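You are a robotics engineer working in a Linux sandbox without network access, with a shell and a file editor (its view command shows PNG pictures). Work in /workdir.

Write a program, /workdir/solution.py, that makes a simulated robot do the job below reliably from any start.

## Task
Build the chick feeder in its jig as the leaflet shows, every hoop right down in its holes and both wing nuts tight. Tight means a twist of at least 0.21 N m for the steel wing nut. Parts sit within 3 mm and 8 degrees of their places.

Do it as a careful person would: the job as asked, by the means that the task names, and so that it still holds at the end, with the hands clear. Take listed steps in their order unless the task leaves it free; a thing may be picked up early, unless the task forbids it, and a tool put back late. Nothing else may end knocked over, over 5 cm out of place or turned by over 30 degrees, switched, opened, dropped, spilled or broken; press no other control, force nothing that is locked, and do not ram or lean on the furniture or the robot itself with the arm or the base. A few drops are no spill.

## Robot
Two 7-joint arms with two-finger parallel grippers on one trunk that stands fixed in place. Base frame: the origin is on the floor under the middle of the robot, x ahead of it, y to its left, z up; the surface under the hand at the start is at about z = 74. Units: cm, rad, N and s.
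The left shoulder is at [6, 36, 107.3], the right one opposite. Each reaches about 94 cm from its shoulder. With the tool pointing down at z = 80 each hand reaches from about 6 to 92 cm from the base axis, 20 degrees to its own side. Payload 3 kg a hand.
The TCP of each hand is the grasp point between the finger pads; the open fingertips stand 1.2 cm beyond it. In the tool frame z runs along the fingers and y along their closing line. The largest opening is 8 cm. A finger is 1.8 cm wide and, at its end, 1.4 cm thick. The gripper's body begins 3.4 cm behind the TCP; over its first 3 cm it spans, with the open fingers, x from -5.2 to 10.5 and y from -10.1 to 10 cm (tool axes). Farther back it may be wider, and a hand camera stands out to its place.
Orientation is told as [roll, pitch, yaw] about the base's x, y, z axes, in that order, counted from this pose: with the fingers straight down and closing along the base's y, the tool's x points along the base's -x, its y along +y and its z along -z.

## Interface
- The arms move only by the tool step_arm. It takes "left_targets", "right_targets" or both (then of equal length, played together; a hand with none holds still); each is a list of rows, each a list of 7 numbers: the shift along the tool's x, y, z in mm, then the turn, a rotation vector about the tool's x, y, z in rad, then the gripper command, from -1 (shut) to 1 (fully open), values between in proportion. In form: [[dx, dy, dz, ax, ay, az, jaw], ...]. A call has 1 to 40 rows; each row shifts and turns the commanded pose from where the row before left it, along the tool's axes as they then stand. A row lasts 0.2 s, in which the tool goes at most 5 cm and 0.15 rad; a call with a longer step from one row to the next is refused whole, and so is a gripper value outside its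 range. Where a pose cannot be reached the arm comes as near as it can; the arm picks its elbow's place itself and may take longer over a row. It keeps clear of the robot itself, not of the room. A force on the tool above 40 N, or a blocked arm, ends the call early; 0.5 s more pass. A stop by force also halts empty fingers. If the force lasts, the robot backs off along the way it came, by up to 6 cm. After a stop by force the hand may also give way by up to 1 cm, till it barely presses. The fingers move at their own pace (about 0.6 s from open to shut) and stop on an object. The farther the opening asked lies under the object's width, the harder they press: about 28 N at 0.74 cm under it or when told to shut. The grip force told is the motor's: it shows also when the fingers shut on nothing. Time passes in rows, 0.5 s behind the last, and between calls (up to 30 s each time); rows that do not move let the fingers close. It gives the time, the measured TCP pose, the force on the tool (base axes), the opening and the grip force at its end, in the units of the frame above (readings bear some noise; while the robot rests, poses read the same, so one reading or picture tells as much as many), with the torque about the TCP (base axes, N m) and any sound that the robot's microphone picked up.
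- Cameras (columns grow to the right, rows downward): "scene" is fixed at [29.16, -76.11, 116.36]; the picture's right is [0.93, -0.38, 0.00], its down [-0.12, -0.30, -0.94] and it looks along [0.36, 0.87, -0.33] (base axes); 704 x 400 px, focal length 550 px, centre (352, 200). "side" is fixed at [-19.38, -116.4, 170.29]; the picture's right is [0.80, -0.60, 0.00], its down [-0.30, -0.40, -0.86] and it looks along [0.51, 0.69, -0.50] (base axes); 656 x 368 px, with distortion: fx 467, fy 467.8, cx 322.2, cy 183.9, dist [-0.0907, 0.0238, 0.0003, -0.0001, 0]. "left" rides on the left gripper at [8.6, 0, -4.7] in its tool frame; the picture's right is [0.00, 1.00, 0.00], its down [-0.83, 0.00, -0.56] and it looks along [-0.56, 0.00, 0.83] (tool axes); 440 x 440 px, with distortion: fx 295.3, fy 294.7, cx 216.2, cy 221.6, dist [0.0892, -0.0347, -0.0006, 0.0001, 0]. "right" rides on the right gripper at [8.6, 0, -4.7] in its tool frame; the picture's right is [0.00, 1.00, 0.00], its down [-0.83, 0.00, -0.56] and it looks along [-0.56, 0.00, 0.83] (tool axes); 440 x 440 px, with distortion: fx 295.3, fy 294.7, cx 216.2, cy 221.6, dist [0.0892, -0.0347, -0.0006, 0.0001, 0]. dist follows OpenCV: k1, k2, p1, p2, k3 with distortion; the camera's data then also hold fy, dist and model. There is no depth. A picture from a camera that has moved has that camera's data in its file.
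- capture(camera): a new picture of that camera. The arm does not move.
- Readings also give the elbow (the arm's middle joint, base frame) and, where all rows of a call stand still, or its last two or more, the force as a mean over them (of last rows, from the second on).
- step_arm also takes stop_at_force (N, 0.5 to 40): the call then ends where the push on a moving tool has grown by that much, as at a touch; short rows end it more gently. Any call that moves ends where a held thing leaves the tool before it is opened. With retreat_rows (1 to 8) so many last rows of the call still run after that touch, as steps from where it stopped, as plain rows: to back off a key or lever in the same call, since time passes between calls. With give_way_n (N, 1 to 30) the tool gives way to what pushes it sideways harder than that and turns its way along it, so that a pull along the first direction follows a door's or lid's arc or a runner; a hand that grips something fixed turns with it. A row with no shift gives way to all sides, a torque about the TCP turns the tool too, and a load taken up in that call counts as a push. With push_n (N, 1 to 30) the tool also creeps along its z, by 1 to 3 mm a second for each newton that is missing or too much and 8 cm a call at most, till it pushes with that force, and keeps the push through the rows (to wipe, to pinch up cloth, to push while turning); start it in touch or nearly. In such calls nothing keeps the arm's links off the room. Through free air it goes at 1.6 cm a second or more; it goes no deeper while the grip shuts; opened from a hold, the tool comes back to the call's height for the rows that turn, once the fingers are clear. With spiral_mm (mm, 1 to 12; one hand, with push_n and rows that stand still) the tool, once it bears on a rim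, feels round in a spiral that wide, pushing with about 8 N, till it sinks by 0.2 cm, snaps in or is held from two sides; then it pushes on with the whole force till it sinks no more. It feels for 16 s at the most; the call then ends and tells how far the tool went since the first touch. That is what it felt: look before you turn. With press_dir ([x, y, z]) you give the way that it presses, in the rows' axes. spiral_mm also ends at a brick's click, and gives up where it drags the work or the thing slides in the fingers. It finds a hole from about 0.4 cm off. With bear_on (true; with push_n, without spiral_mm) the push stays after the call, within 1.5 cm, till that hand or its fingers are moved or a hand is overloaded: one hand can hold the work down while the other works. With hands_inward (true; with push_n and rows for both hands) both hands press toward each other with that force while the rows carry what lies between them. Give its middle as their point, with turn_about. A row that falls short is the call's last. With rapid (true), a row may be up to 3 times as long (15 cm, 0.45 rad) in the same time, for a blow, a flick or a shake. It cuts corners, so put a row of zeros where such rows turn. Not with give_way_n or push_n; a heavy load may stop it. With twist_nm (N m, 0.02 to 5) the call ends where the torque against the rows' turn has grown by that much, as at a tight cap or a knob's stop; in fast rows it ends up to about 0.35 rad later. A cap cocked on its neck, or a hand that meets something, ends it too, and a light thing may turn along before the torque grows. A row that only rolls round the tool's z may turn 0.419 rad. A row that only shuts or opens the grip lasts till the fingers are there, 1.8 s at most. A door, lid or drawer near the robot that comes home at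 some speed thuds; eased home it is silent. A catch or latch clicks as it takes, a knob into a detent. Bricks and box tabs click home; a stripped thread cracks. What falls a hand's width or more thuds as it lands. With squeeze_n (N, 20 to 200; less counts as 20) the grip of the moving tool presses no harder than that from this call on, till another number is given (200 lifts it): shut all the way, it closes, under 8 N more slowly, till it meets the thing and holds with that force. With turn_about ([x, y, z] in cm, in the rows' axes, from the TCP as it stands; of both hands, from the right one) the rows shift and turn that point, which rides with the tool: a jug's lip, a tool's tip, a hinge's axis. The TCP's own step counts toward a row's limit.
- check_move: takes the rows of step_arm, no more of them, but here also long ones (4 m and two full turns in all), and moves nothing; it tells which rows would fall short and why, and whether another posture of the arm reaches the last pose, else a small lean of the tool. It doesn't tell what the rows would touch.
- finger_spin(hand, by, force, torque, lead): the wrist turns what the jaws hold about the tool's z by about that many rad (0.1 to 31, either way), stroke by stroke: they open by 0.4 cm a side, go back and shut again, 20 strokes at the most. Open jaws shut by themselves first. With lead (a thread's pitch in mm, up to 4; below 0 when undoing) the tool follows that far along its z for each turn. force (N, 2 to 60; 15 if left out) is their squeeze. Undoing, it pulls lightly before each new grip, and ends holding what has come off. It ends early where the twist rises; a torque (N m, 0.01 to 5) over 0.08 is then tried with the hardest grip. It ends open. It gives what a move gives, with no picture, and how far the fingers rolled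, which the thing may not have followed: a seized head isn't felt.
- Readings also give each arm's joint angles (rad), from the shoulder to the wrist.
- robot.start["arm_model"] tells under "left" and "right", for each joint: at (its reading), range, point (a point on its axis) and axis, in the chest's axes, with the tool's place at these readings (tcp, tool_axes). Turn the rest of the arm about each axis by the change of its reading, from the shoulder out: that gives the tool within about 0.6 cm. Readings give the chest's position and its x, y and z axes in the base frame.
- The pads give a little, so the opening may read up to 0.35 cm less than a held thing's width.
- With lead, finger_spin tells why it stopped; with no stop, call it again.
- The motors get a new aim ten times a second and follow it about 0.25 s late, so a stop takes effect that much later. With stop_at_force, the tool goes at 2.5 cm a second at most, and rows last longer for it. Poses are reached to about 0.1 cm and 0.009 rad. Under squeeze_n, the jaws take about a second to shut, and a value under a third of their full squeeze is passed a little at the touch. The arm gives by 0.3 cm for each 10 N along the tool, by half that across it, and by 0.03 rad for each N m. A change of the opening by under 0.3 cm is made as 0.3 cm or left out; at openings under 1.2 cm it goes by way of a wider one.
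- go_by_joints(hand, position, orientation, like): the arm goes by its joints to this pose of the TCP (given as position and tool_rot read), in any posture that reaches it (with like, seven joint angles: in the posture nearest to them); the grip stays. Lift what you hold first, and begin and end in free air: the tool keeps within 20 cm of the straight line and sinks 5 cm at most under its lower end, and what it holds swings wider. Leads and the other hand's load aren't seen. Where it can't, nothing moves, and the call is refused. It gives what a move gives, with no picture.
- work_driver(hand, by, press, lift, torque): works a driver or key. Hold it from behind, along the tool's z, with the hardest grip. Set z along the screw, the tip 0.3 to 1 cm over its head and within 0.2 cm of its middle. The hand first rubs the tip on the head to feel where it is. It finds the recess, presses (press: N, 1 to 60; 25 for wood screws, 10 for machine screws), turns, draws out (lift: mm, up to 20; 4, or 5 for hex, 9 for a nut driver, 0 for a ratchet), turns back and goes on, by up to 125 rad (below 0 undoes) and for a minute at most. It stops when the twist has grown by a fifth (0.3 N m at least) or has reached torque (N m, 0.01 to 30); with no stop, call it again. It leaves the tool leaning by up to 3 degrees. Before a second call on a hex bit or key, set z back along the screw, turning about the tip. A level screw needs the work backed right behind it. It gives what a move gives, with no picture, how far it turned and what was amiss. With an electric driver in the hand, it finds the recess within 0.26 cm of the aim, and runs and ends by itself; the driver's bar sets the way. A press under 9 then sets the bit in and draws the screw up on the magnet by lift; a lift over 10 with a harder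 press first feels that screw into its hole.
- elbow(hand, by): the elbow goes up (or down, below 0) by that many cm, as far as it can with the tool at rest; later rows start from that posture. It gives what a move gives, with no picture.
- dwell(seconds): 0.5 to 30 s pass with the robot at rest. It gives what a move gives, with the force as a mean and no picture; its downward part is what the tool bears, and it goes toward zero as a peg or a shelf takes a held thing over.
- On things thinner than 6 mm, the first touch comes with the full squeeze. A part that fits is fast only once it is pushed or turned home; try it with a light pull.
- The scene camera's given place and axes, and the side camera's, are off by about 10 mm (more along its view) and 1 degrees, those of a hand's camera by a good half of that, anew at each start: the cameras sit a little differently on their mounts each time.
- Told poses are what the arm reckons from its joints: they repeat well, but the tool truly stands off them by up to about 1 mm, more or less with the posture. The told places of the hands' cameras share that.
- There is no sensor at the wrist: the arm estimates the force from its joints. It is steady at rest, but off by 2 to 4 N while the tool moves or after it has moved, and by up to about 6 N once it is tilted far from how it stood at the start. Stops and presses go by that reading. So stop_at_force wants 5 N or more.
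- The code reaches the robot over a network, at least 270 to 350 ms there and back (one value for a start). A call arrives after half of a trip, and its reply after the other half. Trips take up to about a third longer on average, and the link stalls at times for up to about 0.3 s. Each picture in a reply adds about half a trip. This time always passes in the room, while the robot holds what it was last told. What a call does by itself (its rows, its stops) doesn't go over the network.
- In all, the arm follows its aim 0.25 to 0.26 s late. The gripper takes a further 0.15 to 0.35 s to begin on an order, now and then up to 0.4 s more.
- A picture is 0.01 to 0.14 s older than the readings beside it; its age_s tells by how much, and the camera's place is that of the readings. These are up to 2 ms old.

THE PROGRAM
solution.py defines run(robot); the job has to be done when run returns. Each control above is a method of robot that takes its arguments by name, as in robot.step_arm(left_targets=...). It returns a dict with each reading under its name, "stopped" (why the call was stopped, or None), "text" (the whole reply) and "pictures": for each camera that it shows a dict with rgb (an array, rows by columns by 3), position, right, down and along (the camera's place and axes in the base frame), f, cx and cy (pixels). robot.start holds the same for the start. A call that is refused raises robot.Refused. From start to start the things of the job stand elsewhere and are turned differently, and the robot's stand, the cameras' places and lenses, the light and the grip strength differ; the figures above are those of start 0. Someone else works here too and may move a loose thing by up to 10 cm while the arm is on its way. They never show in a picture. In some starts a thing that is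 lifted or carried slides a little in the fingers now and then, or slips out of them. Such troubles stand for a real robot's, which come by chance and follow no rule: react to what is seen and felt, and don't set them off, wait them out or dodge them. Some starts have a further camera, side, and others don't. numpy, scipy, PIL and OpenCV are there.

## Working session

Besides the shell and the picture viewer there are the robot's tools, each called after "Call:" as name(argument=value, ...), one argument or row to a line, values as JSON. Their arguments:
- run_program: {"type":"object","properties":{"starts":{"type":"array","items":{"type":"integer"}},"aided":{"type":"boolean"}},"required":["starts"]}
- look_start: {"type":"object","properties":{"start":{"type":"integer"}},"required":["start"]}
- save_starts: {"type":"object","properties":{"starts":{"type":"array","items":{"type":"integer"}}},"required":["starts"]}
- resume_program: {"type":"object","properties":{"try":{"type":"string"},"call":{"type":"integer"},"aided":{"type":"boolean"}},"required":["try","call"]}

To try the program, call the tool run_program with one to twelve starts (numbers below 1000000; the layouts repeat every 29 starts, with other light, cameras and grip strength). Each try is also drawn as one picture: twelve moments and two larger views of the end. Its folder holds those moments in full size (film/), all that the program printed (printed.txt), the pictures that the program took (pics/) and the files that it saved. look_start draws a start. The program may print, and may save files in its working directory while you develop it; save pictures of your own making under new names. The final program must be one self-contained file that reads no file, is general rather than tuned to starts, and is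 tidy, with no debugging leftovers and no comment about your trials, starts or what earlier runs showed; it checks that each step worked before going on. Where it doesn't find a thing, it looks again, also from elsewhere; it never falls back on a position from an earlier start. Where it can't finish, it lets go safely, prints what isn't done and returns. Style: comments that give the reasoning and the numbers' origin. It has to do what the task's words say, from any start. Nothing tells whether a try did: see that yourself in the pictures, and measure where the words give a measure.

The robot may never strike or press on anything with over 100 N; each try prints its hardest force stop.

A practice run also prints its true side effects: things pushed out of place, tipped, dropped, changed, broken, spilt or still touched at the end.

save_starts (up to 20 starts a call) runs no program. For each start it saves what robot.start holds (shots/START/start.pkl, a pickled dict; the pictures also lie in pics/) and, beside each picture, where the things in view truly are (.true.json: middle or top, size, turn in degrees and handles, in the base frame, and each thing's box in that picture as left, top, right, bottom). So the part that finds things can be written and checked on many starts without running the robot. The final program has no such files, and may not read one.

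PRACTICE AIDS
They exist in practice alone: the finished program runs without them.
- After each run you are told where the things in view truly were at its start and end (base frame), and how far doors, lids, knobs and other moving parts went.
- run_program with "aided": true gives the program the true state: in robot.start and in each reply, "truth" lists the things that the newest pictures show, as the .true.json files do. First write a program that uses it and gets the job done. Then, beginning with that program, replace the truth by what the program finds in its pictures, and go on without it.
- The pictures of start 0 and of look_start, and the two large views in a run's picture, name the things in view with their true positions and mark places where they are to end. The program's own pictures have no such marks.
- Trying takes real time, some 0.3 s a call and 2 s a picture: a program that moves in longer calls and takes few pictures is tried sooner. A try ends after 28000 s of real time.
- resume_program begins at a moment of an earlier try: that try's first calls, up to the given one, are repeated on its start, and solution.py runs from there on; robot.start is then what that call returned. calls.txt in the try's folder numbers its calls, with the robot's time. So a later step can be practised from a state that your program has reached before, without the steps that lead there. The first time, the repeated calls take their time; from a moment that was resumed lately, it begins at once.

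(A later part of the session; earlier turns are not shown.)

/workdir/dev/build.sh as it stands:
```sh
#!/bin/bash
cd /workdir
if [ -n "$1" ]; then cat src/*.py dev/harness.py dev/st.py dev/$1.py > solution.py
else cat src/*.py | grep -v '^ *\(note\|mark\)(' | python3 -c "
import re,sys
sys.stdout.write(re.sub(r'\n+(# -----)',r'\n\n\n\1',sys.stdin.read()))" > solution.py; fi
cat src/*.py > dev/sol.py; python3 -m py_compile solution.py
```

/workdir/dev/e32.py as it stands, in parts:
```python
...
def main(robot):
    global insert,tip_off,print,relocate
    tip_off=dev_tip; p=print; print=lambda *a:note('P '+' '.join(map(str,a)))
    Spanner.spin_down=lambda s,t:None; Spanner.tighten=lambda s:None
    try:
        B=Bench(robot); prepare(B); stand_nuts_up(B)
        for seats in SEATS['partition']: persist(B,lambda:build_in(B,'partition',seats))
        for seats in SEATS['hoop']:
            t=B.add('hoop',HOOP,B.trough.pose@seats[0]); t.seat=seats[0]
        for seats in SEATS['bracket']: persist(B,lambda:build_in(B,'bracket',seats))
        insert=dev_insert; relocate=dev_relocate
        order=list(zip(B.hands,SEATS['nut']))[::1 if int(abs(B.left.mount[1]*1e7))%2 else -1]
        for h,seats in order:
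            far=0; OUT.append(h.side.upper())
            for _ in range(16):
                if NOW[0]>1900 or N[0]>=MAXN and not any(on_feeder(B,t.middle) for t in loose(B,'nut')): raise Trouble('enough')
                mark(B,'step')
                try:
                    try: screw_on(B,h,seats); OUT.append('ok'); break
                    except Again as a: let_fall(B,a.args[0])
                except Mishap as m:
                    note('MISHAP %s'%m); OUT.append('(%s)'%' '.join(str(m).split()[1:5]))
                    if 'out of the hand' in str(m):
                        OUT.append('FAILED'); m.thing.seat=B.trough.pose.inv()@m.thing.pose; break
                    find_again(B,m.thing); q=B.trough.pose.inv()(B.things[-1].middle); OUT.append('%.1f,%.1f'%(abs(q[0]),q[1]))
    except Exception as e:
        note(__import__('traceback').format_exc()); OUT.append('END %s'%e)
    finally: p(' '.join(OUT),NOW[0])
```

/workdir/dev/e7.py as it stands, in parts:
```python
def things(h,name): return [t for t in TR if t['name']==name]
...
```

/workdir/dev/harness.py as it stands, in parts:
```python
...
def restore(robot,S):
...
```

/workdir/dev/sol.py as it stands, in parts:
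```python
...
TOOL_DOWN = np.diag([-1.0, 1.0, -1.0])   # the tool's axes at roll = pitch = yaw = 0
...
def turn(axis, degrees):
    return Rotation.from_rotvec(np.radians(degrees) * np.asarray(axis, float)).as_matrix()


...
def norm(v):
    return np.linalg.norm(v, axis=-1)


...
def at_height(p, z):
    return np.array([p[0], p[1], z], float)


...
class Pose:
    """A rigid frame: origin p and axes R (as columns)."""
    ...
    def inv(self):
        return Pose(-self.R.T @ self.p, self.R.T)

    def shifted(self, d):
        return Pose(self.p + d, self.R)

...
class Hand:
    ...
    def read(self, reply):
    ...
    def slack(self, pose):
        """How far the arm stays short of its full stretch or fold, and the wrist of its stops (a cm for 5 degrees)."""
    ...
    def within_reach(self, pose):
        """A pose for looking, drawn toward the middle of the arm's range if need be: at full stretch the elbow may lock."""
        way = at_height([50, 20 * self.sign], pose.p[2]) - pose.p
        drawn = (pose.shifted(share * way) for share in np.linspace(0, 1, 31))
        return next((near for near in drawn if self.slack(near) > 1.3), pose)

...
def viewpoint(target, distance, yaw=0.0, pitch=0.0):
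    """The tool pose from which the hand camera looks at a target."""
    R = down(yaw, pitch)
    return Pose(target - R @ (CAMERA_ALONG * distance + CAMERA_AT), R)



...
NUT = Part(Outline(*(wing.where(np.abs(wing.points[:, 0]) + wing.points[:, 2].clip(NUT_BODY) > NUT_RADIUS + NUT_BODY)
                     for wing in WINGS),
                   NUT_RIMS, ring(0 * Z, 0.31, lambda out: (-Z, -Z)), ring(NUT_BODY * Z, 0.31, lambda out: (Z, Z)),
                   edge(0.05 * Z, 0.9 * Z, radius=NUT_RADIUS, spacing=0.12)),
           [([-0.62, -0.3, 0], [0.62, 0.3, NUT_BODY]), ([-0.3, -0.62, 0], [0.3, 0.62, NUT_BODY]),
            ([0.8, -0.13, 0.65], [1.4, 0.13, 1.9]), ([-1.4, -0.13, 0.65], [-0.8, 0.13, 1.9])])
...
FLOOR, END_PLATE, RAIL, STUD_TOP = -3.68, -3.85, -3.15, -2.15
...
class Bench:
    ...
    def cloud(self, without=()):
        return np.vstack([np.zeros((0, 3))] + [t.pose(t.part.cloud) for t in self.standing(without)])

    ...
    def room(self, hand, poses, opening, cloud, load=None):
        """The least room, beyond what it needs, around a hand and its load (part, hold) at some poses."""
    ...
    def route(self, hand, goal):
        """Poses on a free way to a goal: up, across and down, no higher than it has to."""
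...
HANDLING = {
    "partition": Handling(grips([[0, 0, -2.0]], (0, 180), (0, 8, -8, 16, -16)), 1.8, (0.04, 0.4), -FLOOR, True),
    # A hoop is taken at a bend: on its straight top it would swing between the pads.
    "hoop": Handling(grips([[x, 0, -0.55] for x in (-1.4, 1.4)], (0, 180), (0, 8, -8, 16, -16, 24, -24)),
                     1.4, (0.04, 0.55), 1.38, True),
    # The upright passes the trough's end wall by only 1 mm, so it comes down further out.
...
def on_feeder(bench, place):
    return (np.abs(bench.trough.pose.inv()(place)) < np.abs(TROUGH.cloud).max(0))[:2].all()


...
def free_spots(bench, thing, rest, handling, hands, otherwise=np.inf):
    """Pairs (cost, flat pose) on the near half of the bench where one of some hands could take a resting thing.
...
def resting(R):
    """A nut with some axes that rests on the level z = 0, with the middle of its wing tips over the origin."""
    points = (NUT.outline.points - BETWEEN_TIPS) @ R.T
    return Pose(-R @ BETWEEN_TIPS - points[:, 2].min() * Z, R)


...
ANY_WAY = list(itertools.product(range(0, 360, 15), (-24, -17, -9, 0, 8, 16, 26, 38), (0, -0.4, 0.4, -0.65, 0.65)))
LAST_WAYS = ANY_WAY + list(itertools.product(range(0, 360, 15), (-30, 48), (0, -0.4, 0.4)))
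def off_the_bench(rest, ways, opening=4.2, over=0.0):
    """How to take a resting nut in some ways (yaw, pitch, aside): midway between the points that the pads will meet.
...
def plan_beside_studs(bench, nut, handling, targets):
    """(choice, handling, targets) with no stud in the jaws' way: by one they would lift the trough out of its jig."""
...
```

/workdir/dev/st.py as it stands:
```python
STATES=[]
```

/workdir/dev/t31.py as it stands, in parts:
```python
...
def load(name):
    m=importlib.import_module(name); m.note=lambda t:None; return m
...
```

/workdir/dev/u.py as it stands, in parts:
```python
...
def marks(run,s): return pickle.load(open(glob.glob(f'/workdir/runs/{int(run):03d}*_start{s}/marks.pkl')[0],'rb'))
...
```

Call:
run_program(
  starts=[0,1,2,4,5,6],
  aided=true,
)

```text
start 0: the program ran to its end; ended at 398 s after 204 calls; force stops 0; side effects: none; picture: runs/067_start0/film.png
truly, at the start (base frame, cm): trough partition middle [52.9, 24.0, 77.2], turned -100.0 degrees; trough partition middle [52.2, 20.1, 77.2], turned -100.0 degrees; wire hoop middle [82.2, 28.4, 77.5], turned -91.0 degrees; wire hoop middle [82.1, 25.1, 77.5], turned -91.0 degrees; wire hoop middle [82.0, 21.9, 77.5], turned -91.0 degrees; wire hoop middle [82.0, 18.7, 77.5], turned -91.0 degrees; wire hoop middle [81.9, 15.5, 77.5], turned -91.0 degrees; wire hoop middle [81.8, 12.4, 77.5], turned -91.0 degrees; wire hoop middle [81.8, 9.1, 77.5], turned -91.0 degrees; wire hoop middle [81.7, 6.0, 77.5], turned -91.0 degrees; fork bracket middle [48.6, -26.8, 80.2], turned 18.0 degrees; fork bracket middle [61.9, -33.5, 80.2], turned -109.0 degrees; red spinner bar middle [82.6, -13.4, 74.8], turned -93.0 degrees; steel wing nut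 middle [72.2, -2.3, 75.0], turned -84.0 degrees; steel wing nut middle [71.8, -13.7, 74.7], turned 79.0 degrees; partition block middle [52.6, 22.1, 75.0], turned -100.0 degrees
truly, at the end (base frame, cm): trough partition middle [64.0, -7.6, 78.1], turned -90.0 degrees; trough partition middle [64.1, 3.6, 78.1], turned -90.0 degrees; wire hoop middle [82.2, 28.4, 77.5], turned -91.0 degrees; wire hoop middle [82.1, 25.1, 77.5], turned -91.0 degrees; wire hoop middle [82.0, 21.9, 77.5], turned -91.0 degrees; wire hoop middle [82.0, 18.7, 77.5], turned -91.0 degrees; wire hoop middle [81.9, 15.5, 77.5], turned -91.0 degrees; wire hoop middle [81.8, 12.4, 77.5], turned -91.0 degrees; wire hoop middle [81.8, 9.1, 77.5], turned -91.0 degrees; wire hoop middle [81.7, 6.0, 77.5], turned -91.0 degrees; fork bracket middle [45.1, -35.0, 80.2], turned 90.0 degrees; fork bracket middle [61.9, -33.5, 80.2], turned -109.0 degrees; red spinner bar middle [82.6, -13.4, 74.8], turned -93.0 degrees; steel wing nut middle [71.8, -13.7, 74.7], turned 79.0 degrees; feeder trough middle [64.0, -2.0, 77.3], turned -90.0 degrees; partition block middle [52.6, 22.0, 75.0], turned -102.0 degrees
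| [47. -3.] z0.0 ok | [ 46. -12.] z0.1 ok 397.1

start 1: the program ran to its end; ended at 440 s after 225 calls; force stops 0; side effects: none; picture: runs/067_start1/film.png
truly, at the start (base frame, cm): trough partition middle [51.3, 15.6, 77.2], turned -100.0 degrees; trough partition middle [50.6, 11.7, 77.2], turned -100.0 degrees; wire hoop middle [75.8, 7.0, 77.5], turned -89.0 degrees; wire hoop middle [75.8, 3.7, 77.5], turned -89.0 degrees; wire hoop middle [75.9, 0.5, 77.5], turned -89.0 degrees; wire hoop middle [76.0, -2.7, 77.5], turned -89.0 degrees; wire hoop middle [76.1, -5.9, 77.5], turned -89.0 degrees; wire hoop middle [76.2, -9.0, 77.5], turned -89.0 degrees; wire hoop middle [76.2, -12.3, 77.5], turned -89.0 degrees; wire hoop middle [76.3, -15.4, 77.5], turned -89.0 degrees; fork bracket middle [51.3, -38.7, 80.2], turned -86.0 degrees; fork bracket middle [62.4, -48.1, 80.2], turned -7.0 degrees; red spinner bar middle [84.1, -35.3, 74.8], turned 14.0 degrees; steel wing nut middle [67.3, -11.5, 74.7], turned 170.0 degrees; steel wing nut middle [71.4, -22.2, 74.7], turned 14.0 degrees; partition block middle [50.9, 13.7, 75.0], turned -100.0 degrees
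truly, at the end (base frame, cm): trough partition middle [59.0, -17.6, 78.1], turned -90.0 degrees; trough partition middle [59.1, -6.4, 78.1], turned -90.0 degrees; wire hoop middle [75.8, 7.0, 77.5], turned -89.0 degrees; wire hoop middle [75.8, 3.7, 77.5], turned -89.0 degrees; wire hoop middle [75.9, 0.5, 77.5], turned -89.0 degrees; wire hoop middle [76.0, -2.7, 77.5], turned -89.0 degrees; wire hoop middle [76.1, -5.9, 77.5], turned -89.0 degrees; wire hoop middle [76.2, -9.0, 77.5], turned -89.0 degrees; wire hoop middle [76.2, -12.3, 77.5], turned -89.0 degrees; wire hoop middle [76.3, -15.4, 77.5], turned -89.0 degrees; fork bracket middle [44.9, -42.0, 80.2], turned 90.0 degrees; fork bracket middle [62.4, -48.1, 80.2], turned -7.0 degrees; red spinner bar middle [84.1, -35.3, 74.8], turned 14.0 degrees; steel wing nut middle [67.3, -11.5, 74.7], turned 170.0 degrees; steel wing nut middle [71.4, -22.2, 74.7], turned 14.0 degrees; feeder trough middle [59.0, -12.0, 77.3], turned -90.0 degrees
| [55. 37.] z0.1 ok | [ 43. -23.] z0.1 ok 438.9

start 2: the program ran to its end; ended at 481 s after 245 calls; force stops 0; side effects: none; picture: runs/067_start2/film.png
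truly, at the start (base frame, cm): trough partition middle [58.3, 29.9, 77.2], turned -89.0 degrees; trough partition middle [58.3, 25.9, 77.2], turned -89.0 degrees; wire hoop middle [73.5, 24.0, 77.5], turned -95.0 degrees; wire hoop middle [73.3, 20.7, 77.5], turned -95.0 degrees; wire hoop middle [73.0, 17.5, 77.5], turned -95.0 degrees; wire hoop middle [72.7, 14.3, 77.5], turned -95.0 degrees; wire hoop middle [72.5, 11.1, 77.5], turned -95.0 degrees; wire hoop middle [72.2, 8.1, 77.5], turned -95.0 degrees; wire hoop middle [72.0, 4.8, 77.5], turned -95.0 degrees; wire hoop middle [71.7, 1.7, 77.5], turned -95.0 degrees; fork bracket middle [38.2, -25.6, 80.2], turned 153.0 degrees; fork bracket middle [44.3, -12.5, 80.2], turned 135.0 degrees; red spinner bar middle [77.6, -15.9, 74.8], turned 89.0 degrees; steel wing nut middle [68.3, -7.5, 74.7], turned -33.0 degrees; steel wing nut middle [71.9, -15.5, 75.0], turned -129.0 degrees; feeder trough middle [59.0, -2.0, 77.3], turned -90.0 degrees
truly, at the end (base frame, cm): trough partition middle [59.0, -7.5, 78.1], turned 90.0 degrees; trough partition middle [59.1, 3.6, 78.1], turned -90.0 degrees; wire hoop middle [73.5, 24.0, 77.5], turned -95.0 degrees; wire hoop middle [73.3, 20.7, 77.5], turned -95.0 degrees; wire hoop middle [73.0, 17.5, 77.5], turned -95.0 degrees; wire hoop middle [72.7, 14.3, 77.5], turned -95.0 degrees; wire hoop middle [72.5, 11.1, 77.5], turned -95.0 degrees; wire hoop middle [72.2, 8.1, 77.5], turned -95.0 degrees; wire hoop middle [72.0, 4.8, 77.5], turned -95.0 degrees; wire hoop middle [71.7, 1.7, 77.5], turned -95.0 degrees; fork bracket middle [38.2, -25.6, 80.2], turned 153.0 degrees; fork bracket middle [49.9, -35.0, 80.2], turned 90.0 degrees; red spinner bar middle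 [77.6, -15.9, 74.8], turned 89.0 degrees; steel wing nut middle [68.3, -7.5, 74.7], turned -33.0 degrees; steel wing nut middle [71.9, -15.5, 75.0], turned -129.0 degrees; feeder trough middle [59.0, -2.0, 77.3], turned -90.0 degrees
| [41.  5.] z0.0 ok (is not where it) [44.  1.] z0.0 | [43. -2.] z0.1 ok 480.1

start 4: the program ran to its end; ended at 409 s after 209 calls; force stops 0; side effects: none; picture: runs/067_start4/film.png
truly, at the start (base frame, cm): trough partition middle [47.6, 34.4, 77.2], turned -69.0 degrees; trough partition middle [49.0, 30.7, 77.2], turned -69.0 degrees; wire hoop middle [72.4, 32.6, 77.5], turned -93.0 degrees; wire hoop middle [72.3, 29.3, 77.5], turned -93.0 degrees; wire hoop middle [72.1, 26.1, 77.5], turned -93.0 degrees; wire hoop middle [71.9, 23.0, 77.5], turned -93.0 degrees; wire hoop middle [71.8, 19.8, 77.5], turned -93.0 degrees; wire hoop middle [71.6, 16.7, 77.5], turned -93.0 degrees; wire hoop middle [71.5, 13.4, 77.5], turned -93.0 degrees; wire hoop middle [71.3, 10.3, 77.5], turned -93.0 degrees; fork bracket middle [72.8, -12.4, 80.2], turned 64.0 degrees; fork bracket middle [50.5, -33.0, 80.2], turned 159.0 degrees; red spinner bar middle [78.6, -15.5, 74.8], turned -89.0 degrees; steel wing nut middle [71.0, 2.3, 74.7], turned 131.0 degrees; steel wing nut middle [70.5, -21.7, 74.7], turned 61.0 degrees; partition block middle [48.3, 32.6, 75.0], turned -69.0 degrees
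truly, at the end (base frame, cm): trough partition middle [59.0, -2.6, 78.1], turned -90.0 degrees; trough partition middle [59.0, 8.6, 78.1], turned -90.0 degrees; wire hoop middle [72.4, 32.6, 77.5], turned -93.0 degrees; wire hoop middle [72.3, 29.3, 77.5], turned -93.0 degrees; wire hoop middle [72.1, 26.1, 77.5], turned -93.0 degrees; wire hoop middle [71.9, 23.0, 77.5], turned -93.0 degrees; wire hoop middle [71.8, 19.8, 77.5], turned -93.0 degrees; wire hoop middle [71.6, 16.7, 77.5], turned -93.0 degrees; wire hoop middle [71.5, 13.4, 77.5], turned -93.0 degrees; wire hoop middle [71.3, 10.3, 77.5], turned -93.0 degrees; fork bracket middle [72.8, -12.4, 80.2], turned 64.0 degrees; fork bracket middle [50.5, -33.0, 80.2], turned 159.0 degrees; red spinner bar middle [78.6, -15.5, 74.8], turned -89.0 degrees; steel wing nut middle [71.0, 2.3, 74.7], turned 131.0 degrees; steel wing nut middle [70.5, -21.7, 74.7], turned 61.0 degrees; feeder trough middle [59.0, 3.0, 77.3], turned -90.0 degrees
| [43.  8.] z0.1 ok | [43.  6.] z0.0 ok 407.6

start 5: the program ran to its end; ended at 382 s after 204 calls; force stops 0; side effects: none; picture: runs/067_start5/film.png
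truly, at the start (base frame, cm): trough partition middle [56.9, 28.3, 77.2], turned -123.0 degrees; trough partition middle [54.7, 24.9, 77.2], turned -123.0 degrees; wire hoop middle [75.7, 20.4, 77.5], turned -95.0 degrees; wire hoop middle [75.4, 17.2, 77.5], turned -95.0 degrees; wire hoop middle [75.2, 14.0, 77.5], turned -95.0 degrees; wire hoop middle [74.9, 10.8, 77.5], turned -95.0 degrees; wire hoop middle [74.6, 7.6, 77.5], turned -95.0 degrees; wire hoop middle [74.4, 4.5, 77.5], turned -95.0 degrees; wire hoop middle [74.1, 1.2, 77.5], turned -95.0 degrees; wire hoop middle [73.9, -1.9, 77.5], turned -95.0 degrees; fork bracket middle [45.0, -21.7, 80.2], turned -158.0 degrees; fork bracket middle [52.6, -46.6, 80.2], turned -77.0 degrees; red spinner bar middle [78.2, -24.4, 74.8], turned -90.0 degrees; steel wing nut middle [71.5, -22.7, 74.7], turned -70.0 degrees; steel wing nut middle [72.8, -16.4, 74.7], turned -134.0 degrees; partition block middle [55.8, 26.6, 75.0], turned -123.0 degrees
truly, at the end (base frame, cm): trough partition middle [59.0, -1.4, 78.1], turned -90.0 degrees; trough partition middle [59.1, -12.6, 78.1], turned 90.0 degrees; wire hoop middle [75.7, 20.4, 77.5], turned -95.0 degrees; wire hoop middle [75.4, 17.2, 77.5], turned -95.0 degrees; wire hoop middle [75.2, 14.0, 77.5], turned -95.0 degrees; wire hoop middle [74.9, 10.8, 77.5], turned -95.0 degrees; wire hoop middle [74.6, 7.6, 77.5], turned -95.0 degrees; wire hoop middle [74.4, 4.5, 77.5], turned -95.0 degrees; wire hoop middle [74.1, 1.2, 77.5], turned -95.0 degrees; wire hoop middle [73.9, -1.9, 77.5], turned -95.0 degrees; fork bracket middle [45.0, -21.7, 80.2], turned -158.0 degrees; fork bracket middle [52.6, -46.6, 80.2], turned -77.0 degrees; red spinner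 bar middle [78.2, -24.4, 74.8], turned -90.0 degrees; steel wing nut middle [71.5, -22.7, 74.7], turned -70.0 degrees; steel wing nut middle [72.8, -16.4, 74.7], turned -134.0 degrees; feeder trough middle [59.0, -7.0, 77.3], turned -90.0 degrees
| [44. 14.] z0.0 ok | [43.  2.] z0.0 ok 380.8

start 6: the program ran to its end; ended at 352 s after 190 calls; force stops 0; side effects: none; picture: runs/067_start6/film.png
truly, at the start (base frame, cm): trough partition middle [54.1, 24.3, 77.2], turned -82.0 degrees; trough partition middle [54.7, 20.4, 77.2], turned -82.0 degrees; wire hoop middle [70.7, 19.4, 77.5], turned -78.0 degrees; wire hoop middle [71.4, 16.1, 77.5], turned -78.0 degrees; wire hoop middle [72.0, 13.0, 77.5], turned -78.0 degrees; wire hoop middle [72.7, 9.9, 77.5], turned -78.0 degrees; wire hoop middle [73.3, 6.7, 77.5], turned -78.0 degrees; wire hoop middle [74.0, 3.7, 77.5], turned -78.0 degrees; wire hoop middle [74.6, 0.5, 77.5], turned -78.0 degrees; wire hoop middle [75.3, -2.6, 77.5], turned -78.0 degrees; fork bracket middle [69.7, -38.3, 80.2], turned 76.0 degrees; fork bracket middle [50.1, -39.2, 80.2], turned 22.0 degrees; red spinner bar middle [79.9, -29.4, 74.8], turned -91.0 degrees; steel wing nut middle [69.7, -15.0, 75.0], turned -74.0 degrees; steel wing nut middle [72.7, -23.8, 74.7], turned -96.0 degrees; partition block middle [54.4, 22.3, 75.0], turned -82.0 degrees
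truly, at the end (base frame, cm): trough partition middle [59.1, -17.6, 78.1], turned 90.0 degrees; trough partition middle [59.1, -6.5, 78.1], turned -90.0 degrees; wire hoop middle [70.7, 19.4, 77.5], turned -78.0 degrees; wire hoop middle [71.4, 16.1, 77.5], turned -78.0 degrees; wire hoop middle [72.0, 13.0, 77.5], turned -78.0 degrees; wire hoop middle [72.7, 9.9, 77.5], turned -78.0 degrees; wire hoop middle [73.3, 6.7, 77.5], turned -78.0 degrees; wire hoop middle [74.0, 3.7, 77.5], turned -78.0 degrees; wire hoop middle [74.6, 0.5, 77.5], turned -78.0 degrees; wire hoop middle [75.3, -2.6, 77.5], turned -78.0 degrees; fork bracket middle [69.7, -38.3, 80.2], turned 76.0 degrees; fork bracket middle [50.1, -39.2, 80.2], turned 22.0 degrees; red spinner bar middle [79.9, -29.4, 74.8], turned -91.0 degrees; steel wing nut middle [69.7, -15.0, 75.0], turned -74.0 degrees; steel wing nut middle [72.7, -23.8, 74.7], turned -96.0 degrees; feeder trough middle [59.1, -12.0, 77.3], turned -90.0 degrees
| [46. 34.] z0.1 ok | [40.  7.] z0.1 ok 350.6
```

```bash
cd /workdir && rm -rf src_v12 && cp -r src src_v12 && sed -i 's/NOW\[0\]>1900/NOW[0]>1400/; s/MAXN=7/MAXN=5/' dev/e32.py && bash dev/build.sh e32 && echo ok
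```

```text
ok
```

Call:
run_program(
  starts=[2,3,4,9,10],
  aided=true,
)

```text
start 2: the program ran to its end; ended at 1434 s after 678 calls; force stops 1, the hardest at 40 N; side effects: none; picture: runs/068_start2/film.png
truly, at the start (base frame, cm): trough partition middle [58.3, 29.9, 77.2], turned -89.0 degrees; trough partition middle [58.3, 25.9, 77.2], turned -89.0 degrees; wire hoop middle [73.5, 24.0, 77.5], turned -95.0 degrees; wire hoop middle [73.3, 20.7, 77.5], turned -95.0 degrees; wire hoop middle [73.0, 17.5, 77.5], turned -95.0 degrees; wire hoop middle [72.7, 14.3, 77.5], turned -95.0 degrees; wire hoop middle [72.5, 11.1, 77.5], turned -95.0 degrees; wire hoop middle [72.2, 8.1, 77.5], turned -95.0 degrees; wire hoop middle [72.0, 4.8, 77.5], turned -95.0 degrees; wire hoop middle [71.7, 1.7, 77.5], turned -95.0 degrees; fork bracket middle [38.2, -25.6, 80.2], turned 153.0 degrees; fork bracket middle [44.3, -12.5, 80.2], turned 135.0 degrees; red spinner bar middle [77.6, -15.9, 74.8], turned 89.0 degrees; steel wing nut middle [68.3, -7.5, 74.7], turned -33.0 degrees; steel wing nut middle [71.9, -15.5, 75.0], turned -129.0 degrees; feeder trough middle [59.0, -2.0, 77.3], turned -90.0 degrees
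truly, at the end (base frame, cm): trough partition middle [59.1, 3.6, 78.1], turned -90.0 degrees; trough partition middle [59.1, -7.6, 78.1], turned -90.0 degrees; wire hoop middle [73.5, 24.0, 77.5], turned -95.0 degrees; wire hoop middle [73.3, 20.7, 77.5], turned -95.0 degrees; wire hoop middle [73.0, 17.5, 77.5], turned -95.0 degrees; wire hoop middle [72.7, 14.3, 77.5], turned -95.0 degrees; wire hoop middle [72.5, 11.1, 77.5], turned -95.0 degrees; wire hoop middle [72.2, 8.1, 77.5], turned -95.0 degrees; wire hoop middle [72.0, 4.8, 77.5], turned -95.0 degrees; wire hoop middle [71.7, 1.7, 77.5], turned -95.0 degrees; fork bracket middle [59.1, -17.3, 81.7], turned -90.0 degrees; fork bracket middle [59.0, 13.4, 81.7], turned 90.0 degrees; red spinner bar middle [77.6, -15.9, 74.8], turned 89.0 degrees; steel wing nut middle [40.0, 14.3, 74.7], turned 1.0 degrees; steel wing nut middle [62.8, 12.1, 76.2], turned -96.0 degrees; partition block middle [58.3, 27.9, 75.0], turned -89.0 degrees
LEFT (nut slipped out of) 9.5,16.7 | 16.8,-2.9 R held1.2 | 14.0,-3.9 notip (nut is out of) FAILED RIGHT (nut is out of) FAILED 1434.2

start 3: the program ran to its end; ended at 1222 s after 486 calls; force stops 0; side effects: none; picture: runs/068_start3/film.png
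truly, at the start (base frame, cm): trough partition middle [64.1, 24.0, 77.2], turned -113.0 degrees; trough partition middle [62.5, 20.3, 77.2], turned -113.0 degrees; wire hoop middle [80.1, 24.4, 77.5], turned -100.0 degrees; wire hoop middle [79.5, 21.1, 77.5], turned -100.0 degrees; wire hoop middle [79.0, 18.0, 77.5], turned -100.0 degrees; wire hoop middle [78.4, 14.8, 77.5], turned -100.0 degrees; wire hoop middle [77.8, 11.7, 77.5], turned -100.0 degrees; wire hoop middle [77.3, 8.6, 77.5], turned -100.0 degrees; wire hoop middle [76.7, 5.4, 77.5], turned -100.0 degrees; wire hoop middle [76.1, 2.3, 77.5], turned -100.0 degrees; fork bracket middle [74.8, -9.2, 80.2], turned -75.0 degrees; fork bracket middle [46.8, -8.6, 80.2], turned -168.0 degrees; red spinner bar middle [64.8, -33.0, 74.8], turned -4.0 degrees; steel wing nut middle [71.9, -19.2, 74.7], turned 57.0 degrees; steel wing nut middle [81.8, -26.7, 74.7], turned -88.0 degrees; feeder trough middle [64.0, -7.0, 77.3], turned -90.0 degrees
truly, at the end (base frame, cm): trough partition middle [64.1, -12.6, 78.1], turned -90.0 degrees; trough partition middle [64.1, -1.3, 78.1], turned -90.0 degrees; wire hoop middle [80.1, 24.4, 77.5], turned -100.0 degrees; wire hoop middle [79.5, 21.1, 77.5], turned -100.0 degrees; wire hoop middle [79.0, 18.0, 77.5], turned -100.0 degrees; wire hoop middle [78.4, 14.8, 77.5], turned -100.0 degrees; wire hoop middle [77.8, 11.7, 77.5], turned -100.0 degrees; wire hoop middle [77.3, 8.6, 77.5], turned -100.0 degrees; wire hoop middle [76.7, 5.4, 77.5], turned -100.0 degrees; wire hoop middle [76.1, 2.3, 77.5], turned -100.0 degrees; fork bracket middle [64.1, -22.2, 81.7], turned -89.0 degrees; fork bracket middle [63.9, 8.4, 81.7], turned 90.0 degrees; red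 spinner bar middle [64.8, -33.0, 74.8], turned -4.0 degrees; steel wing nut middle [68.6, 8.0, 76.2], turned -44.0 degrees; steel wing nut middle [55.8, -12.0, 74.6], turned -58.0 degrees; feeder trough middle [64.0, -7.0, 77.3], turned -90.0 degrees
LEFT | 16.3,2.5 n held1.2 | 15.0,-4.4 notip (nut is out of) FAILED RIGHT | 16.9,-2.8 R (nut was not between) 16.8,-2.4 n held1.2 | 16.7,-2.4 R held0.9 | 13.7,-3.1 R held0.8 (nut is not where) 4.9,8.2 END enough 1221.8

start 4: the program ran to its end; ended at 1217 s after 523 calls; force stops 0; side effects: feeder nut1 is still touched; picture: runs/068_start4/film.png
truly, at the start (base frame, cm): trough partition middle [47.6, 34.4, 77.2], turned -69.0 degrees; trough partition middle [49.0, 30.7, 77.2], turned -69.0 degrees; wire hoop middle [72.4, 32.6, 77.5], turned -93.0 degrees; wire hoop middle [72.3, 29.3, 77.5], turned -93.0 degrees; wire hoop middle [72.1, 26.1, 77.5], turned -93.0 degrees; wire hoop middle [71.9, 23.0, 77.5], turned -93.0 degrees; wire hoop middle [71.8, 19.8, 77.5], turned -93.0 degrees; wire hoop middle [71.6, 16.7, 77.5], turned -93.0 degrees; wire hoop middle [71.5, 13.4, 77.5], turned -93.0 degrees; wire hoop middle [71.3, 10.3, 77.5], turned -93.0 degrees; fork bracket middle [72.8, -12.4, 80.2], turned 64.0 degrees; fork bracket middle [50.5, -33.0, 80.2], turned 159.0 degrees; red spinner bar middle [78.6, -15.5, 74.8], turned -89.0 degrees; steel wing nut middle [71.0, 2.3, 74.7], turned 131.0 degrees; steel wing nut middle [70.5, -21.7, 74.7], turned 61.0 degrees; partition block middle [48.3, 32.6, 75.0], turned -69.0 degrees
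truly, at the end (base frame, cm): trough partition middle [59.1, 8.6, 78.1], turned -90.0 degrees; trough partition middle [59.0, -2.5, 78.1], turned -90.0 degrees; wire hoop middle [72.4, 32.6, 77.5], turned -93.0 degrees; wire hoop middle [72.3, 29.3, 77.5], turned -93.0 degrees; wire hoop middle [72.1, 26.1, 77.5], turned -93.0 degrees; wire hoop middle [71.9, 23.0, 77.5], turned -93.0 degrees; wire hoop middle [71.8, 19.8, 77.5], turned -93.0 degrees; wire hoop middle [71.6, 16.7, 77.5], turned -93.0 degrees; wire hoop middle [71.5, 13.4, 77.5], turned -93.0 degrees; wire hoop middle [71.3, 10.3, 77.5], turned -93.0 degrees; fork bracket middle [59.1, 18.4, 81.7], turned 90.0 degrees; fork bracket middle [59.0, -12.3, 81.7], turned -93.0 degrees; red spinner bar middle [78.6, -15.5, 74.8], turned -89.0 degrees; steel wing nut middle [39.4, -0.7, 75.0], turned 157.0 degrees; steel wing nut middle [80.1, -18.7, 84.8], turned 139.0 degrees; feeder leaflet middle [92.3, 0.7, 87.3], turned -93.0 degrees
RIGHT | 16.3,-2.5 n held1.2 | 14.4,-0.9 TIP | 16.0,-2.0 n held1.2 | 13.7,4.0 R held0.8 | 18.0,-1.0 n held0.8 (nut is not where) 23.8,-28.5 END enough 1216.7

start 9: the program ran to its end; ended at 1262 s after 511 calls; force stops 1, the hardest at 40 N; side effects: feeder nut0 is still touched; picture: runs/068_start9/film.png
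truly, at the start (base frame, cm): trough partition middle [57.1, 26.2, 77.2], turned -83.0 degrees; trough partition middle [57.5, 22.2, 77.2], turned -83.0 degrees; wire hoop middle [76.6, 20.3, 77.5], turned -101.0 degrees; wire hoop middle [76.0, 17.0, 77.5], turned -101.0 degrees; wire hoop middle [75.4, 13.9, 77.5], turned -101.0 degrees; wire hoop middle [74.8, 10.7, 77.5], turned -101.0 degrees; wire hoop middle [74.2, 7.6, 77.5], turned -101.0 degrees; wire hoop middle [73.6, 4.5, 77.5], turned -101.0 degrees; wire hoop middle [73.0, 1.3, 77.5], turned -101.0 degrees; wire hoop middle [72.5, -1.8, 77.5], turned -101.0 degrees; fork bracket middle [53.2, -39.6, 80.2], turned -31.0 degrees; fork bracket middle [71.7, -36.8, 80.2], turned -152.0 degrees; red spinner bar middle [44.7, -1.4, 74.8], turned 74.0 degrees; steel wing nut middle [72.0, -15.8, 74.7], turned 60.0 degrees; steel wing nut middle [72.5, -26.9, 74.7], turned -145.0 degrees; partition block middle [57.3, 24.2, 75.0], turned -83.0 degrees
truly, at the end (base frame, cm): trough partition middle [59.0, -1.5, 78.1], turned -90.0 degrees; trough partition middle [59.0, -12.7, 78.1], turned -90.0 degrees; wire hoop middle [76.6, 20.3, 77.5], turned -101.0 degrees; wire hoop middle [76.0, 17.0, 77.5], turned -101.0 degrees; wire hoop middle [75.4, 13.9, 77.5], turned -101.0 degrees; wire hoop middle [74.8, 10.7, 77.5], turned -101.0 degrees; wire hoop middle [74.2, 7.6, 77.5], turned -101.0 degrees; wire hoop middle [73.6, 4.5, 77.5], turned -101.0 degrees; wire hoop middle [73.0, 1.3, 77.5], turned -101.0 degrees; wire hoop middle [72.5, -1.8, 77.5], turned -101.0 degrees; fork bracket middle [59.2, -22.6, 81.7], turned -99.0 degrees; fork bracket middle [59.0, 8.2, 81.7], turned 90.0 degrees;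 red spinner bar middle [44.7, -1.4, 74.8], turned 74.0 degrees; steel wing nut middle [40.2, 7.1, 77.0], turned 136.0 degrees; steel wing nut middle [55.7, -20.5, 76.2], turned -174.0 degrees; feeder trough middle [58.9, -7.1, 77.3], turned -90.0 degrees
RIGHT | 15.3,-3.7 R (nut was not between) 17.7,-2.3 R held1.4 | 13.6,3.2 notip (nut is out of) FAILED LEFT | 16.6,2.6 n (nut was not between) 17.8,4.0 R held1.3 | 16.9,4.3 R held0.8 | 13.7,-3.7 R held0.8 END enough 1262.1

start 10: the program ran to its end; ended at 1291 s after 547 calls; force stops 0; side effects: feeder post1 is still touched; picture: runs/068_start10/film.png
truly, at the start (base frame, cm): trough partition middle [61.5, 39.0, 77.2], turned -110.0 degrees; trough partition middle [60.1, 35.2, 77.2], turned -110.0 degrees; wire hoop middle [73.3, 24.4, 77.5], turned -84.0 degrees; wire hoop middle [73.6, 21.1, 77.5], turned -84.0 degrees; wire hoop middle [74.0, 18.0, 77.5], turned -84.0 degrees; wire hoop middle [74.3, 14.8, 77.5], turned -84.0 degrees; wire hoop middle [74.7, 11.6, 77.5], turned -84.0 degrees; wire hoop middle [75.0, 8.5, 77.5], turned -84.0 degrees; wire hoop middle [75.3, 5.2, 77.5], turned -84.0 degrees; wire hoop middle [75.7, 2.2, 77.5], turned -84.0 degrees; fork bracket middle [61.7, -26.3, 80.2], turned 116.0 degrees; fork bracket middle [73.2, -21.8, 80.2], turned -22.0 degrees; red spinner bar middle [40.4, -7.3, 74.8], turned 88.0 degrees; steel wing nut middle [77.8, -5.5, 74.7], turned 26.0 degrees; steel wing nut middle [75.8, -13.7, 74.7], turned -70.0 degrees; partition block middle [60.8, 37.1, 75.0], turned -110.0 degrees
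truly, at the end (base frame, cm): trough partition middle [59.1, -2.5, 78.1], turned -91.0 degrees; trough partition middle [59.0, 8.7, 78.1], turned -90.0 degrees; wire hoop middle [73.3, 24.4, 77.5], turned -84.0 degrees; wire hoop middle [73.6, 21.1, 77.5], turned -84.0 degrees; wire hoop middle [74.0, 18.0, 77.5], turned -84.0 degrees; wire hoop middle [74.3, 14.8, 77.5], turned -84.0 degrees; wire hoop middle [74.7, 11.6, 77.5], turned -84.0 degrees; wire hoop middle [75.0, 8.5, 77.5], turned -84.0 degrees; wire hoop middle [75.3, 5.2, 77.5], turned -84.0 degrees; wire hoop middle [75.7, 2.2, 77.5], turned -84.0 degrees; fork bracket middle [59.1, 18.4, 81.7], turned 90.0 degrees; fork bracket middle [62.7, -10.7, 82.0], turned -90.0 degrees; red spinner bar middle [40.4, -7.3, 74.8], turned 88.0 degrees; steel wing nut middle [56.3, 17.5, 76.2], turned -12.0 degrees; steel wing nut middle [55.5, -11.0, 76.5], turned 131.0 degrees; feeder trough middle [59.0, 3.1, 77.3], turned -90.0 degrees
LEFT | 15.3,3.7 R (nut was not between) 15.1,2.8 R (nut was not between) 14.5,2.6 (nut is not where) 14.6,2.6 (nut is not where) 14.6,2.6 notip (nut is out of) FAILED RIGHT | 16.8,-2.9 n held1.2 (nut slipped out of) 14.7,-18.1 | 14.8,2.7 R (nut was not between) END there is no free way for the right hand 1291.2
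```

```bash
cd /workdir; tail -32 runs/068_start10/notes.txt | cut -c1-200 | grep -v '^ *\(File\|~\|\^\)' | head -24; tail -14 runs/068_start10/trace.txt | cut -c1-160
```

```text
    take(bench, hand, thing, hold, handling)
    raise Mishap(thing, "was not between the jaws")
<run_path>.Mishap: the nut was not between the jaws

During handling of the above exception, another exception occurred:

Traceback (most recent call last):
<run_path>.Trouble: there is no free way for the right hand

1223.5 r [ 56.11 -12.26  79.64] [  0.  -29.4  84.5] o4.16 F[0.7 0.  0.6] M[ 0.14  0.1  -0.08] grip<let_fall<main<run
1224.7 r [ 56.15 -12.24  84.72] [  0.  -29.3  84.5] o4.16 F[ 1.1  0.  -1.1] M[ 0.07  0.18 -0.18] move<let_fall<main<run
1232.5 r [ 57.63 -13.7   83.7 ] [  0.1  20.1 -60. ] o7.96 F[-0.2  0.8  0.4] M[ 0.02 -0.1   0.14] travel<close_looks<study_nut<stand_up
1238.9 r [ 55.6  -12.29  84.05] [ 0.1 -9.9 60.1] o7.96 F[1.1 1.4 0.2] M[-0.04  0.03  0.02] travel<close_looks<study_nut<stand_up
1242.2 r [ 52.22 -11.37  86.98] [  0.1 -10.3  -0.4] o7.96 F[ 1.   0.6 -0.2] M[ 0.08  0.05 -0.28] travel<close_looks<study_nut<stand_up
1277.5 r [ 52.03 -16.11  83.88] [ -0.2  47.9 -49.6] o3.04 F[ 1.5 -0.8  1.5] M[-0.13  0.13  0.21] travel<take<pick<dev_relocate
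1280.1 r [ 56.63 -12.34  80.88] [ -0.1  47.9 -49.6] o3.00 F[-0.8 -3.   2.5] M[-0.11 -0.15  0.08] travel<take<pick<dev_relocate
1281.6 r [ 56.62 -12.27  80.88] [ -0.2  47.8 -49.7] o3.00 F[ 0.3 -2.8  1.2] M[-0.15 -0.14  0.05] move<take<pick<dev_relocate
1283.6 r [ 56.64 -12.29  78.37] [  0.1  47.9 -49.5] o3.00 F[ 2.2 -3.1  3.1] M[-0.03  0.07  0.06] move<take<pick<dev_relocate
1285.1 r [ 56.67 -12.27  77.68] [  0.4  48.  -49.5] o3.00 F[ 1.2 -2.6  4.1] M[-0.02 -0.09  0.23] settle<take<pick<dev_relocate
1286.5 r [ 56.6  -12.28  77.61] [  0.3  48.  -49.5] o3.00 F[ 0.5 -2.8  2. ] M[ 0.06 -0.1   0.1 ] settle<take<pick<dev_relocate
1288.5 r [ 56.57 -12.17  77.51] [ -0.5  48.1 -50.1] o0.24 F[ 0.2 -0.2  0.5] M[ 0.16  0.   -0.01] grip<take<pick<dev_relocate
1290.2 r [ 56.6  -12.27  77.51] [ -0.5  48.1 -50.2] o3.00 F[-0.7 -2.6  1.1] M[ 0.09 -0.15  0.12] grip<take<pick<dev_relocate
1291.2 r [ 56.49 -12.16  80.78] [ -0.5  48.  -50.2] o3.04 F[0.5 0.5 0.6] M[ 0.03 -0.15  0.01] move<take<pick<dev_relocate
```

```bash
cd /workdir && cat > dev/cover5.py <<'E'
import sys,pickle,time,numpy as np
exec(open('/workdir/dev/sol.py').read()+open('/workdir/dev/harness.py').read())
class R:
    start={s+k:v for s in('left','right') for k,v in (('_tool_rot',[0,0,0]),('_position',[50,0,100]),('_joint angles',[0]*7),('_ft_force',[0]*3),('_moment',[0]*3),('_opening',8))}
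    start['time_s']=0
for s in sys.argv[1:]:
  M=pickle.load(open(f'/workdir/runs/068_start{s}/marks.pkl','rb')); seen=[]
  for S in M:
    if S['label']!='tip': continue
    B=restore(R,S); nut=[t for t in B.things if t.name=='nut' and t.seat is None and on_feeder(B,t.middle)][0]
    q=B.trough.pose.inv()@nut.pose; c=q(NUT.centre)
    if any(norm(c-o)<.5 for o in seen): continue
    seen.append(c); rest=resting(turn(Z,-nut.pose.yaw)@nut.pose.R); upright=rest.R[2,2]>.7
    B.things.remove(min((t for t in B.things if t.name == "bracket"), key=lambda t: norm(t.pose.p - nut.middle)))
    h=B.left if c[0]>0 else B.right
    to=(STANDING,HANDLING['nut'],[h]) if upright else (LYING,off_the_bench(LYING,[(90,-25,0)]),B.hands)
    targets=[(cost,spot@rest) for cost,spot in free_spots(B,nut,*to)]
    out=[]
    for way in ((ANY_WAY, 4.2), (LAST_WAYS, 3.7), (LAST_WAYS, 2.8), (LAST_WAYS, 3.0, RAIL - END_PLATE)):
        b=plan_beside_studs(B,nut,off_the_bench(rest,*way),targets)
        out.append('%s'%(b[0] and round(b[0][0],1)))
        if b[0]: break
    print(s,'t%d'%S['t'],np.round(c,1),' '.join(out),flush=True)
E
(OMP_NUM_THREADS=1 timeout 280 python3 dev/cover5.py 2 3 > /tmp/c5a.txt 2>&1 &); OMP_NUM_THREADS=1 timeout 280 python3 dev/cover5.py 9 10 > /tmp/c5b.txt 2>&1; sleep 5; cat /tmp/c5a.txt /tmp/c5b.txt
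```

```text
9 t693 [-13.7   3.2  -3.4] None None None 15.6
10 t983 [14.5  2.6 -3.2] None None None None
```

```bash
cd /workdir && cat /tmp/c5a.txt; cat dev/state.py; cat > dev/cover6.py <<'E'
import sys,pickle,time,numpy as np
exec(open('/workdir/dev/sol.py').read()+open('/workdir/dev/harness.py').read())
class R:
    start={s+k:v for s in('left','right') for k,v in (('_tool_rot',[0,0,0]),('_position',[50,0,100]),('_joint angles',[0]*7),('_ft_force',[0]*3),('_moment',[0]*3),('_opening',8))}
    start['time_s']=0
M=pickle.load(open('/workdir/runs/068_start10/marks.pkl','rb')); B=restore(R,M[-1]); h=B.right
nut=[t for t in B.things if t.name=='nut' and t.seat is None][0]; B.things.remove(nut)
P=Pose([56.49,-12.16,80.78],Rotation.from_euler('xyz',[-.5,48,-50.2],degrees=True).as_matrix()@TOOL_DOWN)
h.aim=h.pose=P; h.opening=3.0; cloud=B.cloud()
print([ (r,round(h.slack(P.shifted(r*Z)),1),round(B.room(h,[P.shifted(r*Z)],3,cloud),2),round(B.room(h,[P.shifted(r*Z)],8,cloud),2)) for r in (0,2,5,9,14,21)])
for jaw in (3,8):
  for z in (80.78,102):
    h.jaw=jaw; h.aim=Pose(at_height(P.p,z),P.R)
    for pitch in (0,-20,20):
      try: print(jaw,z,pitch,len(B.route(h,h.within_reach(viewpoint(np.array([56,-12,B.height]),36,0,pitch)))))
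      except Trouble as e: print(jaw,z,pitch,e)
E
python3 dev/cover6.py; grep -n "def overview" -A14 src/55_search.py
```

```text
2 t1034 [14.  -3.7 -3.4] None None None None
"""state.py run start: lists marks.  state.py run:start:mark[:nsteps] ...: writes dev/st.py"""
import sys,pickle,glob,re
def get(run,s):
    d=glob.glob(f'/workdir/runs/{int(run):03d}*_start{s}')[0]
    M=pickle.load(open(d+'/marks.pkl','rb')); calls=[]
    for l in open(d+'/calls.txt'):
        m=re.match(r'\s*(\d+)\D+?([\d.]+)',l)
        if m: calls.append((int(m[1]),float(m[2])))
    return d,M,lambda t:max([n for n,u in calls if u<=t+0.051],default=None)
if ':' not in sys.argv[1]:
    d,M,callno=get(*sys.argv[1:3]); print(' | '.join(f"{i}:{m['label']}@{callno(m['t'])}" for i,m in enumerate(M)))
else:
    out=[]
    for a in sys.argv[1:]:
        a=a.split(':'); d,M,callno=get(*a[:2]); m=M[int(a[2])]; m['n']=int(a[3]) if len(a)>3 else 99; out.append(m); print(d.split('/')[-1],m['label'],'call',callno(m['t']),m['t'])
    open('/workdir/dev/st.py','w').write('STATES='+repr(out).replace('np.float64','float')+'\n')
[(0, 8.0, np.float64(-0.09), np.float64(-2.21)), (2, 8.0, np.float64(-0.12), np.float64(-2.34)), (5, 8.0, np.float64(-0.46), np.float64(-2.4)), (9, 8.0, np.float64(2.48), np.float64(1.04)), (14, 8.0, 3.0, 3.0), (21, 8.0, 3.0, 3.0)]
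3 80.78 0 19
3 80.78 -20 24
3 80.78 20 21
3 102 0 13
3 102 -20 15
3 102 20 10
8 80.78 0 there is no free way for the right hand
8 80.78 -20 there is no free way for the right hand
8 80.78 20 21
8 102 0 13
8 102 -20 15
8 102 20 10
138:def overview(bench, hand, spots, distance=38):
139-    """Pictures of the bench around some spots (x, y, pitch), from high above all that stands on it."""
140-    views = []
141-    for x, y, pitch in spots:
142-        hand.jaw = 8.0
143-        bench.travel(hand, hand.within_reach(viewpoint(np.array([x, y, bench.height]), distance, 0, pitch)))
144-        views.append(hand.look())
145-    return views
146-
147-
148-def nearest_hand(bench, place):
149-    return max(bench.hands, key=lambda hand: min(hand.slack(Pose(place + 8 * Z, down())), 8) - norm(hand.aim.p - place) / 8)
150-
151-
152-def close_looks(bench, hand, thing, target, count=2, nearest=15.0):
```

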